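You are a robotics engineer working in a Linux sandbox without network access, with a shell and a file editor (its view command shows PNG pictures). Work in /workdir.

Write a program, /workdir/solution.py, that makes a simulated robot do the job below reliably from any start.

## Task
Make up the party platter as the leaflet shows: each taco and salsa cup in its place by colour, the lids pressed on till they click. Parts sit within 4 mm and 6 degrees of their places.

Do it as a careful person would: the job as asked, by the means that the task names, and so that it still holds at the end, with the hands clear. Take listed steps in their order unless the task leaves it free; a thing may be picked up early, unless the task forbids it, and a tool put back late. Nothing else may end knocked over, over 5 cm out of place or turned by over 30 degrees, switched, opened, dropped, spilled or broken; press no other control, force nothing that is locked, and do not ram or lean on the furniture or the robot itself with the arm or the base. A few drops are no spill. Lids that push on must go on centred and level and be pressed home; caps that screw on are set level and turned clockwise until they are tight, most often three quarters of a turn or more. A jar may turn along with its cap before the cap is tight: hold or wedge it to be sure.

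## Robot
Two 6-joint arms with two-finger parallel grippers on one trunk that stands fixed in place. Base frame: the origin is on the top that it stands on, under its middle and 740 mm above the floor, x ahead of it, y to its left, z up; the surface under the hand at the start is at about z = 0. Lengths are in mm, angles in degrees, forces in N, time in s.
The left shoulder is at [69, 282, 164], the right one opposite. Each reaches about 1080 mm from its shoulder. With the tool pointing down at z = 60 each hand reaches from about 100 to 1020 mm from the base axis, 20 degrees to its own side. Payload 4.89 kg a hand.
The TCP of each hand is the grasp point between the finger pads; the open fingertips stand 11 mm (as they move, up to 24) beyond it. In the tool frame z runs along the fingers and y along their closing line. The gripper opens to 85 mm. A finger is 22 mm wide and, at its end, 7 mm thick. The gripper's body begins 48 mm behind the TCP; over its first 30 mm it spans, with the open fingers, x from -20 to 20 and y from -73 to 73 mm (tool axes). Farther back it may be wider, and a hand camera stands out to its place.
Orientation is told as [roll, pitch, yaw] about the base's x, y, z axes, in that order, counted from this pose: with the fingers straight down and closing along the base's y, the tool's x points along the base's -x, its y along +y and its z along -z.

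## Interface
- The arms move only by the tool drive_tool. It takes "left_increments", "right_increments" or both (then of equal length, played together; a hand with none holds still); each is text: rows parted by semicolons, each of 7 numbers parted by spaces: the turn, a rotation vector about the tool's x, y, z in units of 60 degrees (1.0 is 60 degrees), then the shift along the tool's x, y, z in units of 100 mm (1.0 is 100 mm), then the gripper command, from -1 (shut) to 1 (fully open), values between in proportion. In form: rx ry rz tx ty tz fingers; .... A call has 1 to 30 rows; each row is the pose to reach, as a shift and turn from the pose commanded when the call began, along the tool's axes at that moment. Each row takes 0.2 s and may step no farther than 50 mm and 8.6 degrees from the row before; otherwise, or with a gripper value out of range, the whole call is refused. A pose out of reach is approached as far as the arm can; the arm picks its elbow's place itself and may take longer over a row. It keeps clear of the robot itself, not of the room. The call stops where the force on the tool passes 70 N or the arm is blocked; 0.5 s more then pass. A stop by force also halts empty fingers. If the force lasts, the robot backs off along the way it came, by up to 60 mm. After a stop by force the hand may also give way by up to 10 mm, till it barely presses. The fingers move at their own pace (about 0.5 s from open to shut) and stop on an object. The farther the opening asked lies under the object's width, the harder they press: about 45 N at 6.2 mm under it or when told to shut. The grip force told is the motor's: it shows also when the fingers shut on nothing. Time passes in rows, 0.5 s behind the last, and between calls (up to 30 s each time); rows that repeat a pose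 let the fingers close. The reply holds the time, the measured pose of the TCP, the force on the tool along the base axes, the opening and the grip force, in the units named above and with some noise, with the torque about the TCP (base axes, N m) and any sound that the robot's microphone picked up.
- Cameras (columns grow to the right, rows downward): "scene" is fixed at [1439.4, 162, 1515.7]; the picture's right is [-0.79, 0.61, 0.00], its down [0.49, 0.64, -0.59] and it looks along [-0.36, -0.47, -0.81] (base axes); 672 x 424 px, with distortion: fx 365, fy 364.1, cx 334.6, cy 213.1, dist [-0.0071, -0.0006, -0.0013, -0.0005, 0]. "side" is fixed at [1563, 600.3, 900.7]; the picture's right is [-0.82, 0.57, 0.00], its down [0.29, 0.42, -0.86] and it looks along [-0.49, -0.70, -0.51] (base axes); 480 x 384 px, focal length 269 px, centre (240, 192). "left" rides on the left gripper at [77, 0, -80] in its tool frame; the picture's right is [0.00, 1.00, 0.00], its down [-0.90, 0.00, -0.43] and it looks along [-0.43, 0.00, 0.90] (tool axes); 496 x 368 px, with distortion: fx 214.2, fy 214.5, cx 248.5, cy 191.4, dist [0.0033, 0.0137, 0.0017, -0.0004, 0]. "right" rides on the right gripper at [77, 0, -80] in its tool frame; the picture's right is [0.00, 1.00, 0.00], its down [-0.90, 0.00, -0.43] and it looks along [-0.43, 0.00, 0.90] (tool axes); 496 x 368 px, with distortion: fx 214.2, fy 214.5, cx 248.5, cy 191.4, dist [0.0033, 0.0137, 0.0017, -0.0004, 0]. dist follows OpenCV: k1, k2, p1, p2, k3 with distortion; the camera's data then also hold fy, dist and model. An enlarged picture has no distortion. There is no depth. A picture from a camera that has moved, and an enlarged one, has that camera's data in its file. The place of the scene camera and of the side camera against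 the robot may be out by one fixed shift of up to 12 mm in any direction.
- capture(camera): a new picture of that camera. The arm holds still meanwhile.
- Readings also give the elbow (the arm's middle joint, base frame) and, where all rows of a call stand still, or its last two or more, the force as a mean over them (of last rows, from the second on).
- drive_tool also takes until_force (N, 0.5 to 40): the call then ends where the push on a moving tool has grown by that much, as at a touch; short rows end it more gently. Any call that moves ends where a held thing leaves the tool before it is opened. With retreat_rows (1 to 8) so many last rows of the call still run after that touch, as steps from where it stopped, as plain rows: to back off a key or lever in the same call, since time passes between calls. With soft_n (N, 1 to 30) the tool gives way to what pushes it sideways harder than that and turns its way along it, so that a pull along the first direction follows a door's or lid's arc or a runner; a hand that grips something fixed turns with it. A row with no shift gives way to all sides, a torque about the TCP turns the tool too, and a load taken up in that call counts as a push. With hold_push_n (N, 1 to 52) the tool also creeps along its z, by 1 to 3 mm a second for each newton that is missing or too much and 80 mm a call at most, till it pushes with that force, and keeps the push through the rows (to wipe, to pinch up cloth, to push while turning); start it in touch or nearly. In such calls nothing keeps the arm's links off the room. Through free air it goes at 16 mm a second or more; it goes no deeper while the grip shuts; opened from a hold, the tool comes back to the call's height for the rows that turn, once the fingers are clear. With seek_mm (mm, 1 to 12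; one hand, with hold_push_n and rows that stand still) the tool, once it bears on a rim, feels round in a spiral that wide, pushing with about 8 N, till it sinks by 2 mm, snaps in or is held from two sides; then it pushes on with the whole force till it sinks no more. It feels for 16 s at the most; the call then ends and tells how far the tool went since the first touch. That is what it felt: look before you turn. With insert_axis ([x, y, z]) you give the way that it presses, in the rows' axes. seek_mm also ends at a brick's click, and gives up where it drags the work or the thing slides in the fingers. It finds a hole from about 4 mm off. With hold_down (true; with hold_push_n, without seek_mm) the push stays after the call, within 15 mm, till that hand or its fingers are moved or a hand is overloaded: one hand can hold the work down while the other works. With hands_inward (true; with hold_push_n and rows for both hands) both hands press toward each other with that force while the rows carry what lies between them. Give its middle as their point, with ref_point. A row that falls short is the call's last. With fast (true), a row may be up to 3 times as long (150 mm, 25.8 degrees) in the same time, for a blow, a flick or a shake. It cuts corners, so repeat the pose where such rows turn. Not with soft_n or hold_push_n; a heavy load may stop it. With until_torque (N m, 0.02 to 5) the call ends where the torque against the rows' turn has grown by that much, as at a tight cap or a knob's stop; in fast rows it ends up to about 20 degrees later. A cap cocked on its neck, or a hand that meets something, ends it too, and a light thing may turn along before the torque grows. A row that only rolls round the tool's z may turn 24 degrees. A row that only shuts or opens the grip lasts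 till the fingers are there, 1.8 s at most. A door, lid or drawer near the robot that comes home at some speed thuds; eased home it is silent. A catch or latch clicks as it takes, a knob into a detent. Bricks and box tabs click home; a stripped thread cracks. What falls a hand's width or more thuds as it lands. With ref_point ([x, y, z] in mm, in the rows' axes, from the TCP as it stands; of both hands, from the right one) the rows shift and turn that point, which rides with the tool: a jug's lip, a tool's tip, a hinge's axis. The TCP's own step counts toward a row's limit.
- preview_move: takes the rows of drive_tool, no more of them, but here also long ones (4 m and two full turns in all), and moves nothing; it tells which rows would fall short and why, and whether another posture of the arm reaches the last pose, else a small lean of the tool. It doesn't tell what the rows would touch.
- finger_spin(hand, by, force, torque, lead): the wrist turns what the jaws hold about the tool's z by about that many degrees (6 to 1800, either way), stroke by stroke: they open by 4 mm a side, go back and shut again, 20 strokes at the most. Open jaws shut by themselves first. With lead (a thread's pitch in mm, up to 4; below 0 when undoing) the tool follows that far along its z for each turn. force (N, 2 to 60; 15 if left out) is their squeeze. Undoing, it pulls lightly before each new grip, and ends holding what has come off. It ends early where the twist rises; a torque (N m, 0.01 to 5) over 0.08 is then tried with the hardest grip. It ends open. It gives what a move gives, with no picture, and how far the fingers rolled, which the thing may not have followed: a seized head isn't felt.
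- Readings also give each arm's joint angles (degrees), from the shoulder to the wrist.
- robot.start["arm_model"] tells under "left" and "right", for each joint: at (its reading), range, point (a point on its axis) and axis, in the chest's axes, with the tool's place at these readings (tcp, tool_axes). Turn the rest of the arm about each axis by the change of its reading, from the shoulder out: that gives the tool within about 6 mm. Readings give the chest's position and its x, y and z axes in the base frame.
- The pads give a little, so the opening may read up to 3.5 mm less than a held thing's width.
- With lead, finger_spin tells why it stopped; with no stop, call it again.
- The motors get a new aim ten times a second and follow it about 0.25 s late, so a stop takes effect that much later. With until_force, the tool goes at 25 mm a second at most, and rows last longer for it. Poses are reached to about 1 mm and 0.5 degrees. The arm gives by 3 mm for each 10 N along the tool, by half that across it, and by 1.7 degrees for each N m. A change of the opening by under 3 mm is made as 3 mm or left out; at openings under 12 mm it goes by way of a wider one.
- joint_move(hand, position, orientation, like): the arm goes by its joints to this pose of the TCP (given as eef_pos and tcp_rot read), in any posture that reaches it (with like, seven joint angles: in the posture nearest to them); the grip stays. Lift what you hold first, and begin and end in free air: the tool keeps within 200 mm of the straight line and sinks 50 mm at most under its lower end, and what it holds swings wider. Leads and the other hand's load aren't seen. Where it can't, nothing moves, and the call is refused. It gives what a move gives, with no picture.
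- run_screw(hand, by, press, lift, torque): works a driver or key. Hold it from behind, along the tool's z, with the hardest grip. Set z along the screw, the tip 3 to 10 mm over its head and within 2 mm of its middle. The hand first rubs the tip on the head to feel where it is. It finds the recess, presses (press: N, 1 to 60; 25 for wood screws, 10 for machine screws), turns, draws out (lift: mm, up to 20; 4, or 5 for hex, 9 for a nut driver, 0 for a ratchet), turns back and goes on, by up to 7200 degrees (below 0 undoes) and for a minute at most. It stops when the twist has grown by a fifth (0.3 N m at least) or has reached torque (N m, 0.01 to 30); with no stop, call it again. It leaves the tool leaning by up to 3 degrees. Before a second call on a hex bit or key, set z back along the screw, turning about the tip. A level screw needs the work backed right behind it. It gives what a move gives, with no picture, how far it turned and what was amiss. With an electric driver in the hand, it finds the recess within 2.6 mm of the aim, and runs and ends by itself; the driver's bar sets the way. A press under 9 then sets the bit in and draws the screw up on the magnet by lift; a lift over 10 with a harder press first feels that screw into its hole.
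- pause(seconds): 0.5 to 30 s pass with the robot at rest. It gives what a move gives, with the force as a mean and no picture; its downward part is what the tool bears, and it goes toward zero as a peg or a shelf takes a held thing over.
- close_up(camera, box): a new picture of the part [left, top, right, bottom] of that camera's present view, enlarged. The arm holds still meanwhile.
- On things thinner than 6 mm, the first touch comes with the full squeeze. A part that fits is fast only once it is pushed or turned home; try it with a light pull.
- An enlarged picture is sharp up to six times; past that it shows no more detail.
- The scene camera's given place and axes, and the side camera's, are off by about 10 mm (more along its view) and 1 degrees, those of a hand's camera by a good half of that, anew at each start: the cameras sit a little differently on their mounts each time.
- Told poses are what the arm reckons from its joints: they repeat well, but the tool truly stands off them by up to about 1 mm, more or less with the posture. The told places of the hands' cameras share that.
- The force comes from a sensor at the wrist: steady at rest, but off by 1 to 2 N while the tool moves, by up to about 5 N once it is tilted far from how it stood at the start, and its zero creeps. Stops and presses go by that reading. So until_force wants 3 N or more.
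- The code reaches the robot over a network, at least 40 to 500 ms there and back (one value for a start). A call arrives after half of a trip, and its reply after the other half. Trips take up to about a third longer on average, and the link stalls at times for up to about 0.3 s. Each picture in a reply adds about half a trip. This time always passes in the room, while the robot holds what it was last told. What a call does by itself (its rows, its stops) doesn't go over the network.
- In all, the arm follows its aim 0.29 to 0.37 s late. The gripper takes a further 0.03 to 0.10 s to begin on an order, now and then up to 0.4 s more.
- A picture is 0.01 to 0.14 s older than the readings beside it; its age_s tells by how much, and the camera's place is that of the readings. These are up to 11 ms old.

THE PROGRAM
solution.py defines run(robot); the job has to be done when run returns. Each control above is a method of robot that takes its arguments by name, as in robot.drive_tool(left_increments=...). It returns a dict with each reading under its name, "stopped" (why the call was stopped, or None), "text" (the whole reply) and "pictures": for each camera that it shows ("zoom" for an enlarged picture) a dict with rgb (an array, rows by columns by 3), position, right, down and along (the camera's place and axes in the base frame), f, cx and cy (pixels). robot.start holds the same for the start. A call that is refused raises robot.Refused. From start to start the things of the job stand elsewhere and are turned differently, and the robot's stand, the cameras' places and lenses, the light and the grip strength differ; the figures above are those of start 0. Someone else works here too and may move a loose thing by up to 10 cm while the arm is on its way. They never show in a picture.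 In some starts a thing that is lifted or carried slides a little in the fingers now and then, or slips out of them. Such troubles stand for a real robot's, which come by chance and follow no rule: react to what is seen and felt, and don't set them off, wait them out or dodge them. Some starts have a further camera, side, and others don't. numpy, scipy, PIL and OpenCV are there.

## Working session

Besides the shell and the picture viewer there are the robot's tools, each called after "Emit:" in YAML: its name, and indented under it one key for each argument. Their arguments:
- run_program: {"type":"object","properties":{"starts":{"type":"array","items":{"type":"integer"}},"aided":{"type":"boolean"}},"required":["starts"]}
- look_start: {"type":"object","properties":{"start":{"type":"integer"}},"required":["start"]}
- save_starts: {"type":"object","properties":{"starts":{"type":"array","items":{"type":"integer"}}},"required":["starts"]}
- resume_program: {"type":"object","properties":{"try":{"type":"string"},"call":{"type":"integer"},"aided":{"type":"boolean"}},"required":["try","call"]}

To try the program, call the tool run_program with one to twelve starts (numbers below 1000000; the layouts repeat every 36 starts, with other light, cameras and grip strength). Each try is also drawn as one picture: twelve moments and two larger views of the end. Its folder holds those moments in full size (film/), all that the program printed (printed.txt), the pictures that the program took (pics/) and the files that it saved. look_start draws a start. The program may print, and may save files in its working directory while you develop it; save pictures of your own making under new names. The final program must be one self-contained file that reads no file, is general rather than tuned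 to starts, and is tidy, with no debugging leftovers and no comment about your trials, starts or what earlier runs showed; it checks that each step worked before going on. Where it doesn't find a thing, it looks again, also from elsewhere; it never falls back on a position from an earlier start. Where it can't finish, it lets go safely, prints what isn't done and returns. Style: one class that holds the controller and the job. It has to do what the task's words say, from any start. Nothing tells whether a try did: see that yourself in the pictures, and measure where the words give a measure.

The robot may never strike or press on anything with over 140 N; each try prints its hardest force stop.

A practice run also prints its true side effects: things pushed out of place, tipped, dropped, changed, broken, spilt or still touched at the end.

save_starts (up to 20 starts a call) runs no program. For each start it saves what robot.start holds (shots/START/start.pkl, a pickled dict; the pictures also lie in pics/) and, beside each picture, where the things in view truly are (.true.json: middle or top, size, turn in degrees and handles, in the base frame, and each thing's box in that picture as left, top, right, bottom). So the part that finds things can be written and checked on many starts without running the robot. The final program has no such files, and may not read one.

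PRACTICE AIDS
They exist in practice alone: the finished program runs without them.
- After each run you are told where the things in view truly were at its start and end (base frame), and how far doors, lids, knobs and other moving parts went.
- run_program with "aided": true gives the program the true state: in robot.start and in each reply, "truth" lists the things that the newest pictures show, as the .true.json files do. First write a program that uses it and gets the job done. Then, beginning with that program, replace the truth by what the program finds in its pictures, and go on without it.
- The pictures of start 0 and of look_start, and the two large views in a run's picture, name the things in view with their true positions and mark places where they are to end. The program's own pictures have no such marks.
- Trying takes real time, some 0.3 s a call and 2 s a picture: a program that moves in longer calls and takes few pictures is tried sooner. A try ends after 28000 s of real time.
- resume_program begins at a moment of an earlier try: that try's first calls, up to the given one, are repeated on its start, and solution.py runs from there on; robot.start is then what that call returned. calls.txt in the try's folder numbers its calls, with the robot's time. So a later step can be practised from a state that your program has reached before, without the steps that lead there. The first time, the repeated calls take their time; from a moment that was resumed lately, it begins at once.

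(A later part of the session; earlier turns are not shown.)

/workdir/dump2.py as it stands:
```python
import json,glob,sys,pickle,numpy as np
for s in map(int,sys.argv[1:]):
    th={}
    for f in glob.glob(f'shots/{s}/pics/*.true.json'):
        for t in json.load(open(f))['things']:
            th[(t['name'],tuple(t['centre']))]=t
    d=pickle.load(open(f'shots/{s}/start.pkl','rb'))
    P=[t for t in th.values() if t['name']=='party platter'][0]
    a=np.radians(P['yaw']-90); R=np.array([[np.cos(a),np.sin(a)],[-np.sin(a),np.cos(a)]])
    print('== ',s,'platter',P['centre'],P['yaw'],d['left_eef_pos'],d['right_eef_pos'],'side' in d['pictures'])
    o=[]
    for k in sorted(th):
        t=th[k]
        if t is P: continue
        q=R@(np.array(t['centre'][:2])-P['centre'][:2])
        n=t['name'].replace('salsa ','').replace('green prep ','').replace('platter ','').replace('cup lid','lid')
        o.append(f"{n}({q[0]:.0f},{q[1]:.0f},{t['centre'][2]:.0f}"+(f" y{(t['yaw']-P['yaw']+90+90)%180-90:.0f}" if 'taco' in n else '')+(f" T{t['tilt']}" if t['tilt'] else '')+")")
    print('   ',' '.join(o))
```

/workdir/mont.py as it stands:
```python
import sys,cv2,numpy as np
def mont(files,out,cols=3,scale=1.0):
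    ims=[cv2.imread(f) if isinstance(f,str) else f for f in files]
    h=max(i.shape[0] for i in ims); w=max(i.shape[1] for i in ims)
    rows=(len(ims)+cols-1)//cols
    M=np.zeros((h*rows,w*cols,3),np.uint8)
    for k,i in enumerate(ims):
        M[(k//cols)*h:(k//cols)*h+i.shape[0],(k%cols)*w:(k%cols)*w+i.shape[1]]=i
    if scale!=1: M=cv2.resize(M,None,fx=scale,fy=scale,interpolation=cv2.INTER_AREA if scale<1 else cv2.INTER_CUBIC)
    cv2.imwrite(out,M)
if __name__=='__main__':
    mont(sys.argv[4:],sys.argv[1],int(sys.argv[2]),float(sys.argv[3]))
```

Emit:
run_program:
  starts: [0]
  aided: true

```text
start 0: the program ran to its end; ended at 4 s after 13 calls; force stops 0; side effects: none; picture: runs/004_start0/film.png
truly, at the start (base frame, mm): party platter middle [501.0, -56.0, 37.0], turned 89.0 degrees; yellow taco middle [337.0, -359.0, 41.0], turned 176.0 degrees; purple taco middle [542.0, 248.0, 43.0], turned 179.0 degrees; red taco middle [422.0, 251.0, 43.0], turned 179.0 degrees; yellow taco middle [530.0, -362.0, 43.0], turned 179.0 degrees; purple taco middle [470.0, -360.0, 43.0], turned 179.0 degrees; red taco middle [482.0, 249.0, 43.0], turned 179.0 degrees; red salsa cup middle [682.0, -428.0, 29.0], turned 86.0 degrees; green salsa cup middle [658.0, -219.0, 29.0], turned 89.0 degrees; white salsa cup middle [700.0, -296.0, 29.0], turned 38.0 degrees; cup lid middle [670.0, -11.0, 18.0], turned -107.0 degrees; cup lid middle [675.0, 161.0, 18.0], turned 34.0 degrees; cup lid middle [629.0, 273.0, 18.0], turned -75.0 degrees; taco rail middle [482.0, 249.0, 34.0], turned 179.0 degrees; green prep board middle [441.0, -55.0, 6.0], turned 89.0 degrees; platter leaflet middle [275.0, -52.0, 145.0], turned 89.0 degrees
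truly, at the end (base frame, mm): party platter middle [501.0, -56.0, 37.0], turned 89.0 degrees; yellow taco middle [337.0, -359.0, 41.0], turned 176.0 degrees; purple taco middle [542.0, 248.0, 43.0], turned 179.0 degrees; red taco middle [422.0, 251.0, 43.0], turned 179.0 degrees; yellow taco middle [530.0, -362.0, 43.0], turned 179.0 degrees; purple taco middle [470.0, -360.0, 43.0], turned 179.0 degrees; red taco middle [482.0, 249.0, 43.0], turned 179.0 degrees; red salsa cup middle [682.0, -428.0, 29.0], turned 86.0 degrees; green salsa cup middle [658.0, -219.0, 29.0], turned 89.0 degrees; white salsa cup middle [700.0, -296.0, 29.0], turned 38.0 degrees; cup lid middle [670.0, -11.0, 18.0], turned -107.0 degrees; cup lid middle [675.0, 161.0, 18.0], turned 34.0 degrees; cup lid middle [629.0, 273.0, 18.0], turned -75.0 degrees; taco rail middle [482.0, 249.0, 34.0], turned 179.0 degrees; green prep board middle [441.0, -55.0, 6.0], turned 89.0 degrees; platter leaflet middle [275.0, -52.0, 145.0], turned 89.0 degrees
 'right_gripper_force', 'right_joint angles', 'right_elbow', "right joints allow a turn about the tool's z of", 'chest position', 'chest axes', 'truth', 'pictures']) []
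{'stopped': None, 'text': 'every row is in reach', 'every row is in reach': '', 'truth': [{'name': 'party platter', 'centre': [501.0, -56.0, 37.0], 'size': [380.0, 230.0, 50.0], 'yaw': 89.0, 'tilt': 0, 'foot_top_z': [12.0, 62.0]}, {'name': 'yellow taco', 'centre': [337.0, -359.0, 41.0], 'size': [40.0, 130.0, 57.0], 'yaw': 176.0, 'tilt': 0, 'foot_top_z': [12.0, 69.0]}, {'name': 'purple taco', 'centre': [542.0, 248.0, 43.0], 'size': [40.0, 130.0, 57.0], 'yaw': 179.0, 'tilt': 0, 'foot_top_z': [14.0, 71.0]}, {'name': 'red taco', 'centre': [422.0, 251.0, 43.0], 'size': [40.0, 130.0, 57.0], 'yaw': 179.0, 'tilt': 0, 'foot_top_z': [14.0, 71.0]}, {'name': 'yellow taco', 'centre': [530.0, -362.0, 43.0], 'size': [40.0, 130.0, 57.0], 'yaw': 179.0, 'tilt': 0, 'foot_top_z': [14.0, 71.0]}, {'name': 'purple taco', 'centre': [470.0, -360.0, 43.0], 'size': [40.0, 130.0, 57.0], 'yaw': 179.0, 'tilt': 0, 'foot_top_z': [14.0, 71.0]}, {'name': 'red taco', 'centre': [482.0, 249.0, 43.0], 'size': [40.0, 130.0, 57.0], 'yaw': 179.0, 'tilt': 0, 'foot_top_z': [14.0, 71.0]}, {'name': 'red salsa cup', 'centre': [682.0, -428.0, 29.0], 'size': [52.0, 52.0, 33.0], 'yaw': 86.0, 'tilt': 0, 'foot_top_z': [12.0, 45.0]}, {'name': 'green salsa cup', 'centre': [658.0, -219.0, 29.0], 'size': [52.0, 52.0, 33.0], 'yaw': 89.0, 'tilt': 0, 'foot_top_z': [12.0, 45.0]}, {'name': 'white salsa cup', 'centre': [700.0, -296.0, 29.0], 'size': [52.0, 52.0, 33.0], 'yaw': 38.0, 'tilt': 0, 'foot_top_z': [12.0, 45.0]}, {'name': 'cup lid', 'centre': [670.0, -11.0, 18.0], 'size': [58.0, 58.0, 12.0], 'yaw': -107.0, 'tilt': 0, 'foot_top_z': [12.0, 24.0]}, {'name': 'cup lid', 'centre': [675.0, 161.0, 18.0], 'size': [58.0, 58.0, 12.0], 'yaw': 34.0, 'tilt': 0, 'foot_top_z': [12.0, 24.0]}, {'name': 'cup lid', 'centre': [629.0, 273.0, 18.0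], 'size': [58.0, 58.0, 12.0], 'yaw': -75.0, 'tilt': 0, 'foot_top_z': [12.0, 24.0]}, {'name': 'taco rail', 'centre': [482.0, 249.0, 34.0], 'size': [184.0, 100.0, 43.0], 'yaw': 179.0, 'tilt': 0, 'foot_top_z': [12.0, 55.0]}, {'name': 'green prep board', 'centre': [441.0, -55.0, 6.0], 'size': [780.0, 540.0, 12.0], 'yaw': 89.0, 'tilt': 0, 'foot_top_z': [0.0, 12.0]}, {'name': 'platter leaflet', 'centre': [275.0, -52.0, 145.0], 'size': [420.0, 193.0, 265.0], 'yaw': 89.0, 'tilt': 0, 'foot_top_z': [12.0, 277.0]}], 'pictures': {}}
```

```bash
cd /workdir; sed -i "s/if t\['tilt'\] else/if t.get('tilt') else/" dump2.py; python3 dump2.py $(seq 9 25); cd runs/004_start0; ls . pics; head -c 4500 printed.txt; cat calls.txt
```

```text
==  9 platter [497.0, -69.0, 37.0] 90.0 [516.8, 292.5, 347.1] [645.2, -253.7, 280.9] True
    lid(124,323,18) lid(170,51,18) lid(201,200,18) green cup(178,-67,29) loose red shirt(-119,566,44) purple taco(-26,-305,43 y0) purple taco(36,305,43 y0) red cup(207,-341,29) red taco(-84,305,43 y0) red taco(-24,305,43 y0) taco rail(-26,-305,34 y0) taco rail(-24,305,34 y0) white cup(186,-254,29) yellow taco(-86,-305,43 y0) yellow taco(34,-305,43 y0)
==  10 platter [494.0, -69.0, 37.0] 88.0 [488.5, 275.4, 337.7] [561.0, -194.5, 319.0] True
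    lid(114,235,18) lid(126,411,13 T15) lid(203,158,18) board(-60,-0,6) green cup(168,-71,29) purple taco(-24,-305,43 y0) purple taco(34,305,43 y0) red cup(161,-355,29) red taco(-85,305,43 y0) red taco(-26,305,43 y0) taco rail(-24,-305,34 y0) taco rail(-26,305,34 y0) white cup(244,-253,22 T78) yellow taco(-84,-305,43 y0) yellow taco(36,-305,43 y0)
==  11 platter [496.0, -58.0, 37.0] 89.0 [621.1, 370.5, 275.4] [591.8, -229.0, 286.0] True
    lid(133,355,18) lid(196,72,18) lid(193,256,18) green cup(192,-129,29) loose red shirt(-128,553,44) purple taco(-25,-305,43 y0) purple taco(36,305,43 y0) red cup(192,-313,29) red taco(-84,305,43 y0) red taco(-24,305,43 y0) taco rail(-25,-305,34 y0) taco rail(-24,305,34 y0) white cup(178,-226,29) yellow taco(-135,-343,41 y8 T1) yellow taco(35,-305,43 y0)
==  12 platter [485.0, -60.0, 37.0] 88.0 [647.0, 418.5, 319.1] [590.0, -109.4, 268.4] True
    lid(117,245,18) lid(142,412,13 T14) lid(207,137,18) board(-60,-0,6) green cup(169,-147,29) leaflet(-226,0,145) purple taco(-26,-305,43 y0) purple taco(36,304,43 y0) red cup(142,-377,29) red taco(-84,305,43 y0) red taco(-24,305,43 y0) taco rail(-26,-305,34 y0) white cup(160,-246,29) yellow taco(-86,-305,43 y0) yellow taco(34,-305,43 y0)
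==  13 platter [495.0, -51.0, 37.0] 87.0 [484.2, 283.5, 326.4] [546.0, -131.7, 358.5] True
    lid(130,373,18) lid(191,151,18) lid(199,245,18) board(-59,-0,6) green cup(176,-132,29) loose red shirt(-146,541,44) purple taco(-23,-306,43 y0) purple taco(34,305,43 y0) red cup(165,-371,29) red taco(-86,304,43 y0) red taco(-26,304,43 y0) taco rail(-26,304,34 y0) white cup(204,-245,29) yellow taco(-83,-306,43 y0) yellow taco(37,-305,43 y0)
==  14 platter [496.0, -77.0, 37.0] 90.0 [480.0, 290.6, 330.5] [544.3, -137.1, 328.3] True
    lid(141,256,18) lid(141,383,18) lid(198,109,18) board(-60,0,6) green cup(160,-160,29) leaflet(-226,0,145) purple taco(-25,-305,43 y0) purple taco(35,305,43 y0) red cup(162,-386,29) red taco(-85,305,43 y0) red taco(-25,305,43 y0) taco rail(-25,305,34 y0) white cup(178,-243,29) yellow taco(-175,-288,41 y-1) yellow taco(35,-305,43 y0)
==  15 platter [500.0, -70.0, 37.0] 90.0 [514.1, 224.7, 274.6] [535.3, -168.0, 357.2] True
    lid(143,393,17 T25) lid(160,245,18) lid(183,143,18) board(-60,0,6) green cup(160,-160,29) leaflet(-227,0,145) purple taco(-25,-305,43 y0) purple taco(35,305,43 y0) red cup(185,-340,29) red taco(-85,305,43 y0) red taco(-25,305,43 y0) taco rail(-25,305,34 y0) white cup(190,-242,29) yellow taco(-142,-387,41 y74) yellow taco(35,-305,43 y0)
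==  16 platter [497.0, -62.0, 37.0] 90.0 [507.0, 240.7, 323.0] [615.9, -167.1, 281.7] True
    lid(129,246,18) lid(165,116,18) lid(182,363,18) board(-60,0,6) green cup(183,-93,29) purple taco(-25,-305,43 y0) purple taco(35,305,43 y0) red cup(120,-346,29) red taco(-85,305,43 y0) red taco(-25,305,43 y0) taco rail(-25,-305,34 y0) taco rail(-25,305,34 y0) white cup(203,-193,29) yellow taco(-85,-305,43 y0) yellow taco(35,-305,43 y0)
==  17 platter [500.0, -70.0, 37.0] 90.0 [486.8, 278.7, 306.0] [542.6, -142.6, 345.3] True
    lid(117,243,18) lid(138,459,6) lid(209,148,18) board(-60,0,6) green cup(198,-115,29) loose red shirt(-122,567,44) purple taco(-25,-305,43 y0) purple taco(35,305,43 y0) red cup(186,-352,29) red taco(-85,305,43 y0) red taco(-25,305,43 y0) taco rail(-25,305,34 y0) white cup(156,-258,29) yellow taco(-85,-305,43 y0) yellow taco(35,-305,43 y0)
==  18 platter [485.0, -152.0, 37.0] 86.0 [621.0, 252.5, 334.8] [635.6, -332.5, 258.8] True
    lid(126,369,18) lid(159,160,18) lid(158,246,18) board(-60,-0,6) green cup(195,-162,29) purple taco(-24,-305,43 y0) purple taco(33,305,43 y0) red cup(136,-356,29) red taco(-87,305,43 y0) red taco(-27,305,43 y0) taco rail(-24,-305,34 y0) taco rail(-27,305,34 y0) white cup(161,-244,29) yellow taco(-178,-309,41 y-10) yellow taco(36,-305,43 y0)
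==  19 platter [499.0, -63.0, 37.0] 89.0 [559.9, 331.1, 309.0] [548.9, -115.3, 321.9] True
    lid(125,407,13 T15) lid(143,258,18) lid(160,160,18) board(-60,1,6) green cup(159,-160,29) leaflet(-227,1,145) purple taco(-27,-305,43 y0) purple taco(37,305,43 y0) red cup(122,-377,29) red taco(-83,329,43 y0) red taco(-23,306,43 y0) taco rail(-23,306,34 y0) white cup(189,-237,29) yellow taco(-87,-305,43 y0) yellow taco(33,-304,43 y0)
==  20 platter [493.0, -69.0, 37.0] 88.0 [612.1, 397.7, 344.2] [566.8, -196.5, 362.0] True
    lid(34,470,6) lid(136,237,18) lid(171,146,18) green cup(164,-61,29) loose red shirt(-135,562,44) purple taco(-25,-305,43 y0) purple taco(34,304,43 y0) red cup(139,-333,29) red taco(-86,305,43 y0) red taco(-26,304,43 y0) taco rail(-25,-305,34 y0) taco rail(-26,304,34 y0) white cup(202,-152,29) yellow taco(-85,-305,43 y0) yellow taco(35,-305,43 y0)
==  21 platter [498.0, -64.0, 37.0] 89.0 [608.7, 425.0, 317.0] [529.9, -183.7, 262.3] True
    lid(132,377,18) lid(160,245,18) lid(180,120,18) board(-60,-0,6) green cup(180,-113,29) leaflet(-226,0,145) purple taco(-25,-304,43 y0) purple taco(35,305,43 y0) red cup(152,-357,29) red taco(-85,305,43 y0) red taco(-25,305,43 y0) taco rail(-25,-304,34 y0) white cup(163,-189,29) yellow taco(-143,-323,41 y15) yellow taco(35,-304,43 y0)
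==  22 platter [502.0, -75.0, 37.0] 89.0 [654.1, 326.8, 320.2] [642.3, -197.0, 284.3] True
    lid(138,264,18) lid(153,393,17 T24) lid(179,154,18) board(-60,1,6) green cup(204,-165,29) purple taco(-27,-305,43 y0) purple taco(36,306,43 y0) red cup(109,-332,29) red taco(-84,306,43 y0) red taco(-24,306,43 y0) taco rail(-27,-305,34 y0) taco rail(-24,306,34 y0) white cup(203,-250,29) yellow taco(-145,-291,41 y7) yellow taco(33,-304,43 y0)
==  23 platter [499.0, -70.0, 37.0] 90.0 [599.7, 351.1, 356.9] [535.2, -168.1, 291.0] True
    lid(136,257,18) lid(186,353,18) lid(193,116,18) board(-60,0,6) green cup(169,-55,29) leaflet(-227,0,145) purple taco(-25,-305,43 y0) purple taco(35,305,43 y0) red cup(202,-274,29) red taco(-85,305,43 y0) red taco(-25,305,43 y0) taco rail(-25,-305,34 y0) white cup(176,-194,29) yellow taco(-85,-305,43 y0) yellow taco(35,-305,43 y0)
==  24 platter [497.0, -82.0, 37.0] 89.0 [569.6, 271.8, 259.4] [605.5, -245.9, 257.0] True
    lid(152,341,18) lid(184,70,18) lid(203,247,18) board(-60,-0,6) green cup(168,-125,29) purple taco(-24,-304,43 y0) purple taco(34,306,43 y0) red cup(205,-379,29) red taco(-86,306,43 y0) red taco(-26,306,43 y0) taco rail(-24,-304,34 y0) taco rail(-26,306,34 y0) white cup(129,-241,29) yellow taco(-84,-305,43 y0) yellow taco(36,-304,43 y0)
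==  25 platter [500.0, -70.0, 37.0] 90.0 [645.4, 400.1, 267.9] [533.4, -172.8, 334.9] True
    lid(160,245,18) lid(200,348,18) lid(207,88,18) board(-60,0,6) green cup(206,-121,29) loose red shirt(-122,567,44) purple taco(-25,-305,43 y0) purple taco(35,305,43 y0) red cup(209,-330,29) red taco(-85,305,43 y0) red taco(-25,305,43 y0) taco rail(-25,305,34 y0) white cup(115,-288,29) yellow taco(-85,-305,43 y0) yellow taco(35,-305,43 y0)
.:
calls.txt
film
film.png
pics
printed.txt
solution.py

pics:
000_left.json
000_left.png
000_right.json
000_right.png
000_scene.json
000_scene.png
000_side.json
000_side.png
001_zoom.json
001_zoom.png
002_zoom.json
002_zoom.png
003_zoom.json
003_zoom.png
004_zoom.json
004_zoom.png
005_zoom.json
005_zoom.png
006_zoom.json
006_zoom.png
007_zoom.json
007_zoom.png
008_zoom.json
008_zoom.png
009_zoom.json
009_zoom.png
010_zoom.json
010_zoom.png
011_right.json
011_right.png
['Refused', 'start']
3.49 times; it has an f, cx and cy of its own dict_keys(['stopped', 'text', '3.49 times; it has an f, cx and cy of its own', 'truth', 'pictures']) {'zoom': {'position': array([1439.4,  162. , 1515.7]), 'right': array([-0.7918,  0.6108,  0.    ]), 'down': array([ 0.4941,  0.6406, -0.5878]), 'along': array([-0.359 , -0.4654, -0.809 ]), 'f': 1274.7, 'cx': -279.1, 'cy': 115.7, 'age_s': 0.09}}
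taken dict_keys(['stopped', 'text', 'taken', 'truth', 'pictures'])
t: 3.9
left_eef_pos: [597.0, 321.3, 303.7]
left_tcp_rot: [0.0, 0.0, 0.0]
left_ft_force: [0.0, -0.1, 0.0]
left_moment: [0.02, 0.0, 0.0]
left_grip_width: 85.2
left_gripper_force: 0.0
left_joint angles: [-3.8, 5.3, 0.0, 90.8, 96.1, 90.0, -3.8]
left_elbow: [100.2, 416.0, 587.1]
right_eef_pos: [542.6, -143.7, 339.4]
right_tcp_rot: [0.0, 0.0, 0.0]
right_ft_force: [-0.3, -0.3, -0.3]
right_moment: [0.04, -0.06, 0.0]
right_grip_width: 85.2
right_gripper_force: 0.1
right_joint angles: [15.9, 6.4, 0.0, 84.3, 90.7, 90.0, 15.9]
right_elbow: [104.0, -399.9, 585.8]
right joints allow a turn about the tool's z of: [160.0, -190.0]
chest position: [0.0, 0.1, 164.0]
chest axes: [[1.0, 0.0, 0.0], [0.0, 1.0, 0.0], [0.0, 0.0, 1.0]] dict_keys(['stopped', 'text', 't', 'left_eef_pos', 'left_tcp_rot', 'left_ft_force', 'left_moment', 'left_grip_width', 'left_gripper_force', 'left_joint angles', 'left_elbow', 'right_eef_pos', 'right_tcp_rot', 'right_ft_force', 'right_moment', 'right_grip_width', 'right_gripper_force', 'right_joint angles', 'right_elbow', "right joints allow a turn about the tool's z of", 'chest position', 'chest axes', 'truth', 'pictures']) []
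{'stopped': None, 'text': 'every row is in reach', 'every row is in reach': '', 'truth': [{'name': 'party platter', 'centre': [501.0, -56.0, 37.0], 'size': [380.0, 230.0, 50.0], 'yaw': 89.0, 'tilt': 0, 'foot_top_z': [12.0, 62.0]}, {'name': 'yellow taco', 'centre': [337.0, -359.0, 41.0], 'size': [40.0, 130.0, 57.0], 'yaw': 176.0, 'tilt': 0, 'foot_top_z': [12.0, 69.0]}, {'name': 'purple taco', 'centre': [542.0, 248.0, 43.0], 'size': [40.0, 130.0, 57.0], 'yaw': 179.0, 'tilt': 0, 'foot_top_z': [14.0, 71.0]}, {'name': 'red taco', 'centre': [422.0, 251.0, 43.0], 'size': [40.0, 130.0, 57.0], 'yaw': 179.0, 'tilt': 0, 'foot_top_z': [14.0, 71.0]}, {'name': 'yellow taco', 'centre': [530.0, -362.0, 43.0], 'size': [40.0, 130.0, 57.0], 'yaw': 179.0, 'tilt': 0, 'foot_top_z': [14.0, 71.0]}, {'name': 'purple taco', 'centre': [470.0, -360.0, 43.0], 'size': [40.0, 130.0, 57.0], 'yaw': 179.0, 'tilt': 0, 'foot_top_z': [14.0, 71.0]}, {'name': 'red taco', 'centre': [482.0, 249.0, 43.0], 'size': [40.0, 130.0, 57.0], 'yaw': 179.0, 'tilt': 0, 'foot_top_z': [14.0, 71.0]}, {'name': 'red salsa cup', 'centre': [682.0, -428.0, 29.0], 'size': [52.0, 52.0, 33.0], 'yaw': 86.0, 'tilt': 0, 'foot_top_z': [12.0, 45.0]}, {'name': 'green salsa cup', 'centre': [658.0, -219.0, 29.0], 'size': [52.0, 52.0, 33.0], 'yaw': 89.0, 'tilt': 0, 'foot_top_z': [12.0, 45.0]}, {'name': 'white salsa cup', 'centre': [700.0, -296.0, 29.0], 'size': [52.0, 52.0, 33.0], 'yaw': 38.0, 'tilt': 0, 'foot_top_z': [12.0, 45.0]}, {'name': 'cup lid', 'centre': [670.0, -11.0, 18.0], 'size': [58.0, 58.0, 12.0], 'yaw': -107.0, 'tilt': 0, 'foot_top_z': [12.0, 24.0]}, {'name': 'cup lid', 'centre': [675.0, 161.0, 18.0], 'size': [58.0, 58.0, 12.0], 'yaw': 34.0, 'tilt': 0, 'foot_top_z': [12.0, 24.0]}, {'name': 'cup lid', 'centre': [629.0, 273.0, 18.0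], 'size': [58.0, 58.0, 12.0], 'yaw': -75.0, 'tilt': 0, 'foot_top_z': [12.0, 24.0]}, {'name': 'taco rail', 'centre': [482.0, 249.0, 34.0], 'size': [184.0, 100.0, 43.0], 'yaw': 179.0, 'tilt': 0, 'foot_top_z': [12.0, 55.0]}, {'name': 'green prep board', 'centre': [441.0, -55.0, 6.0], 'size': [780.0, 540.0, 12.0], 'yaw': 89.0, 'tilt': 0, 'foot_top_z': [0.0, 12.0]}, {'name': 'platter leaflet', 'centre': [275.0, -52.0, 145.0], 'size': [420.0, 193.0, 265.0], 'yaw': 89.0, 'tilt': 0, 'foot_top_z': [12.0, 277.0]}], 'pictures': {}}
1 0.2 s close_up
2 0.4 s close_up
3 0.7 s close_up
4 1.0 s close_up
5 1.2 s close_up
6 1.5 s close_up
7 1.7 s close_up
8 2.0 s close_up
9 2.3 s close_up
10 2.5 s close_up
11 2.8 s capture
12 3.9 s drive_tool
13 4.1 s preview_move
```

```bash
cd /workdir; P=runs/004_start0/pics; python3 mont.py v/a.png 2 1.4 $P/00{1,2,3,4}_zoom.png; python3 mont.py v/b.png 3 1 $P/00{5,6,7,8,9}_zoom.png $P/010_zoom.png; file $P/*zoom.png
```

```text
bash: file: command not found
```

View /workdir/v/a.png

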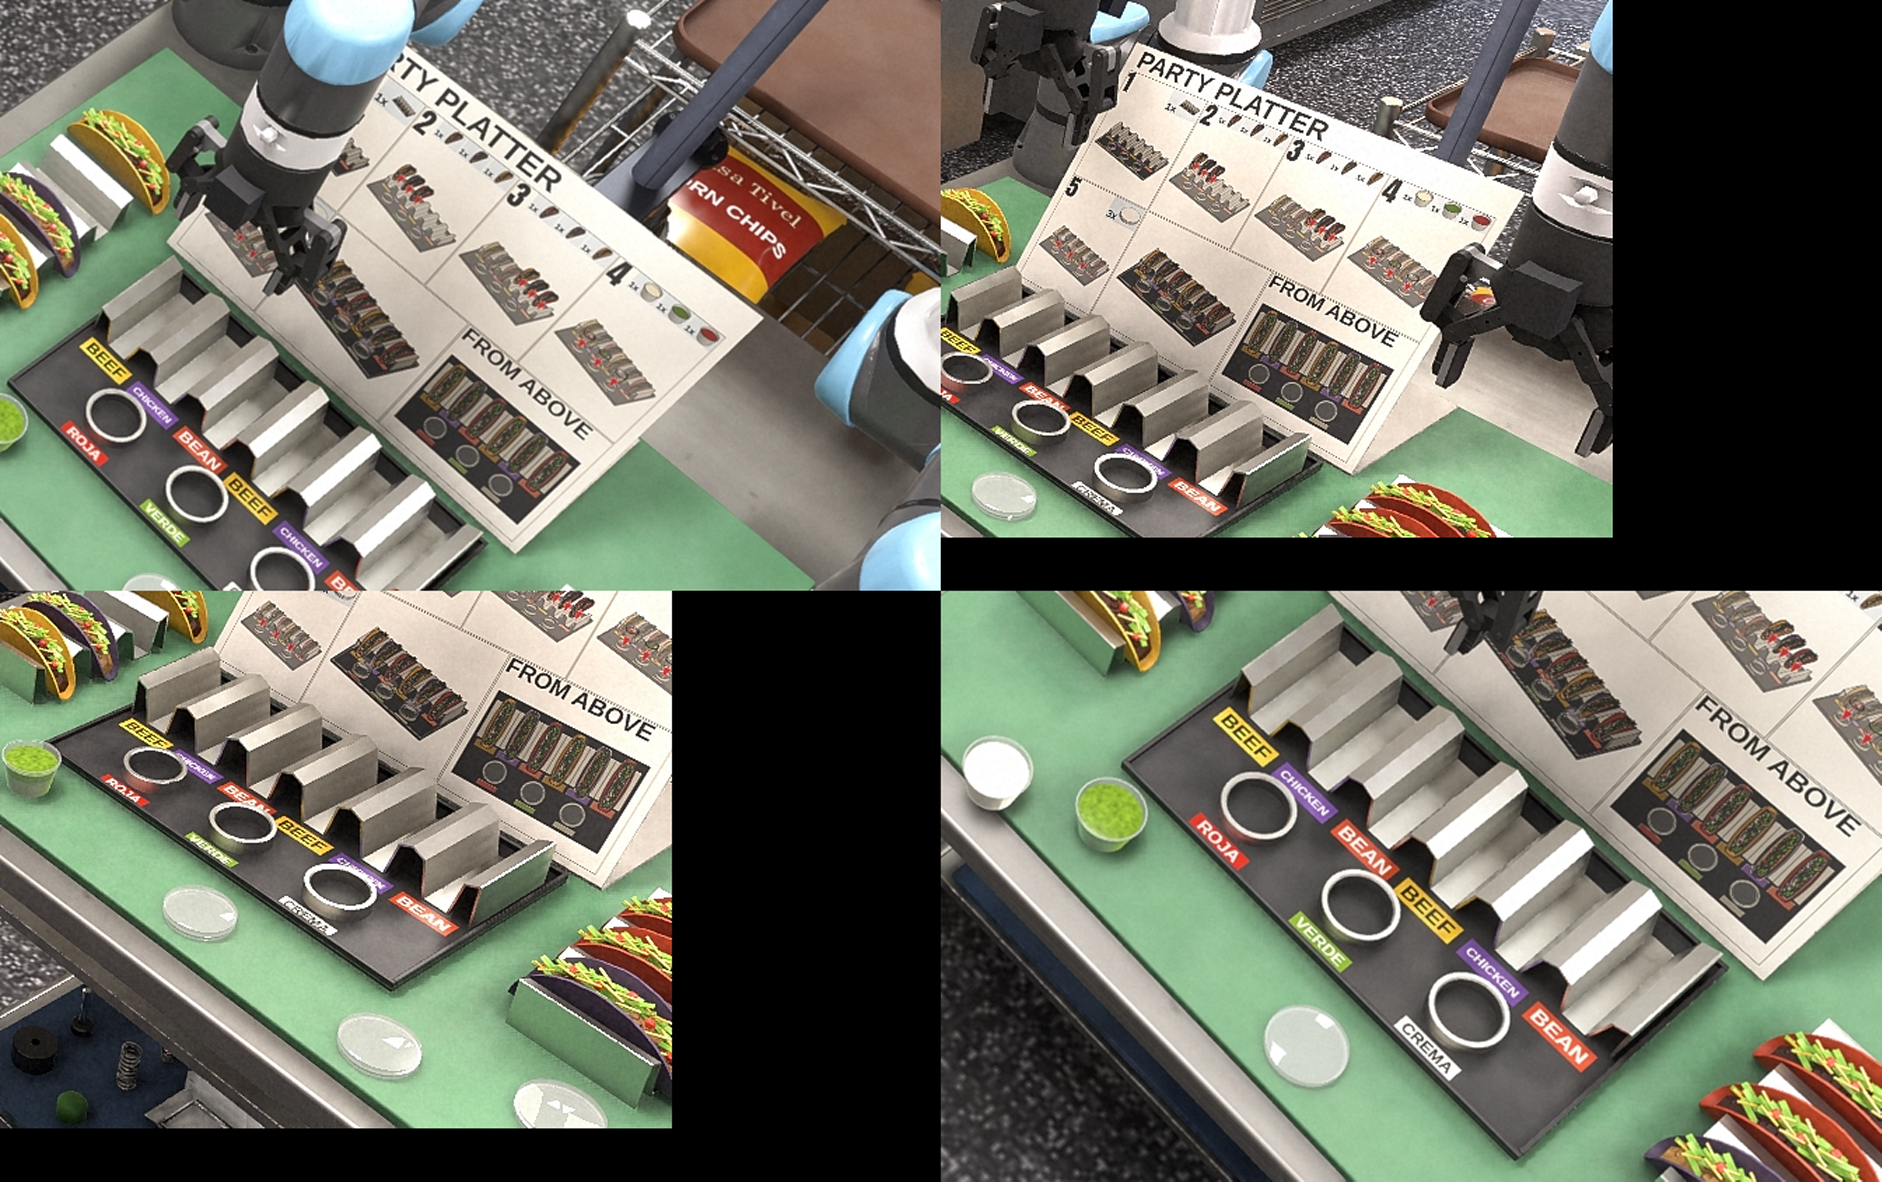

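View /workdir/v/b.png

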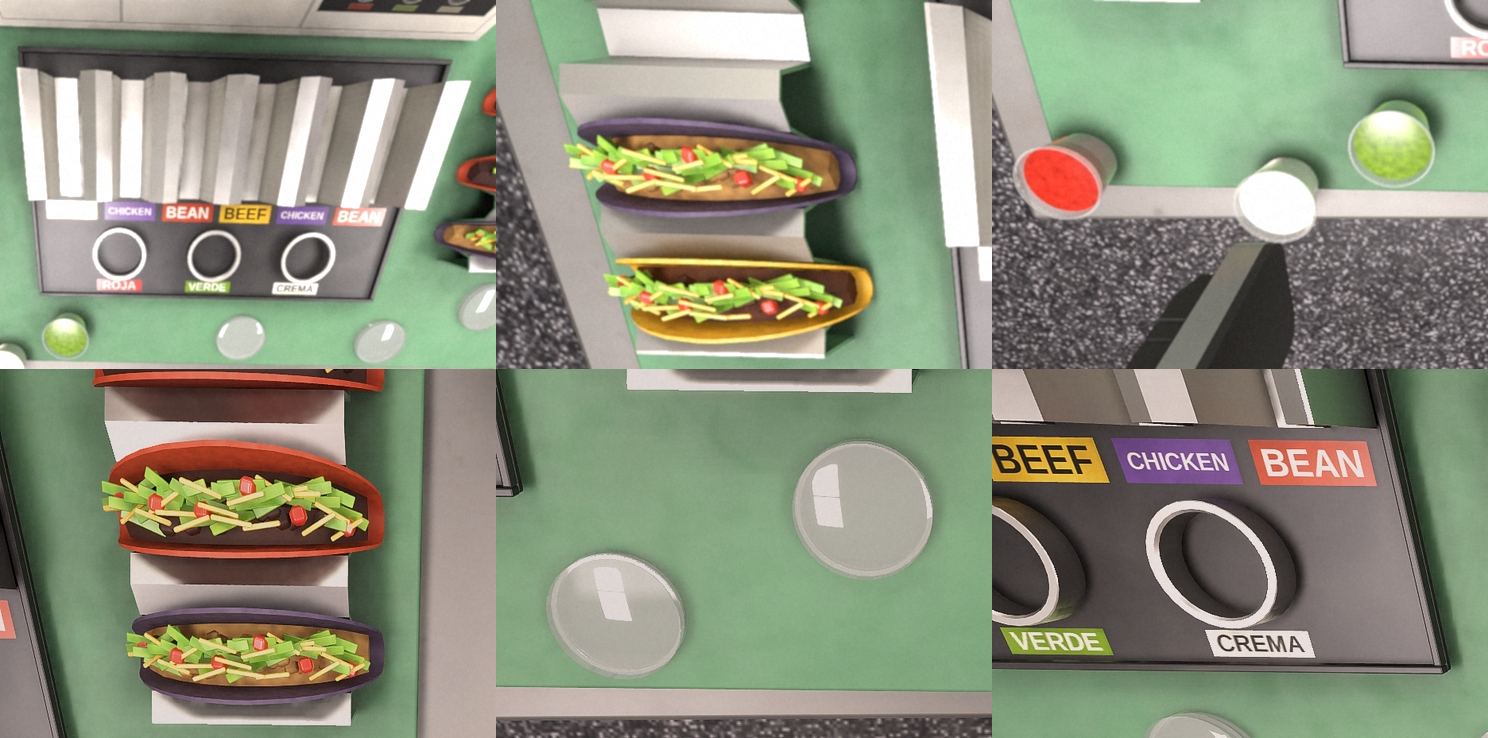

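```bash
cd /workdir; python3 mont.py v/a.png 4 1 shots/{1,2,3,4,5,6,7,8,9,10,11,12}/pics/000_right.png; python3 mont.py v/b.png 4 1 shots/{13,14,15,16,17,18,19,20,21,22,23,24}/pics/000_right.png
```

```text
(no output)
```

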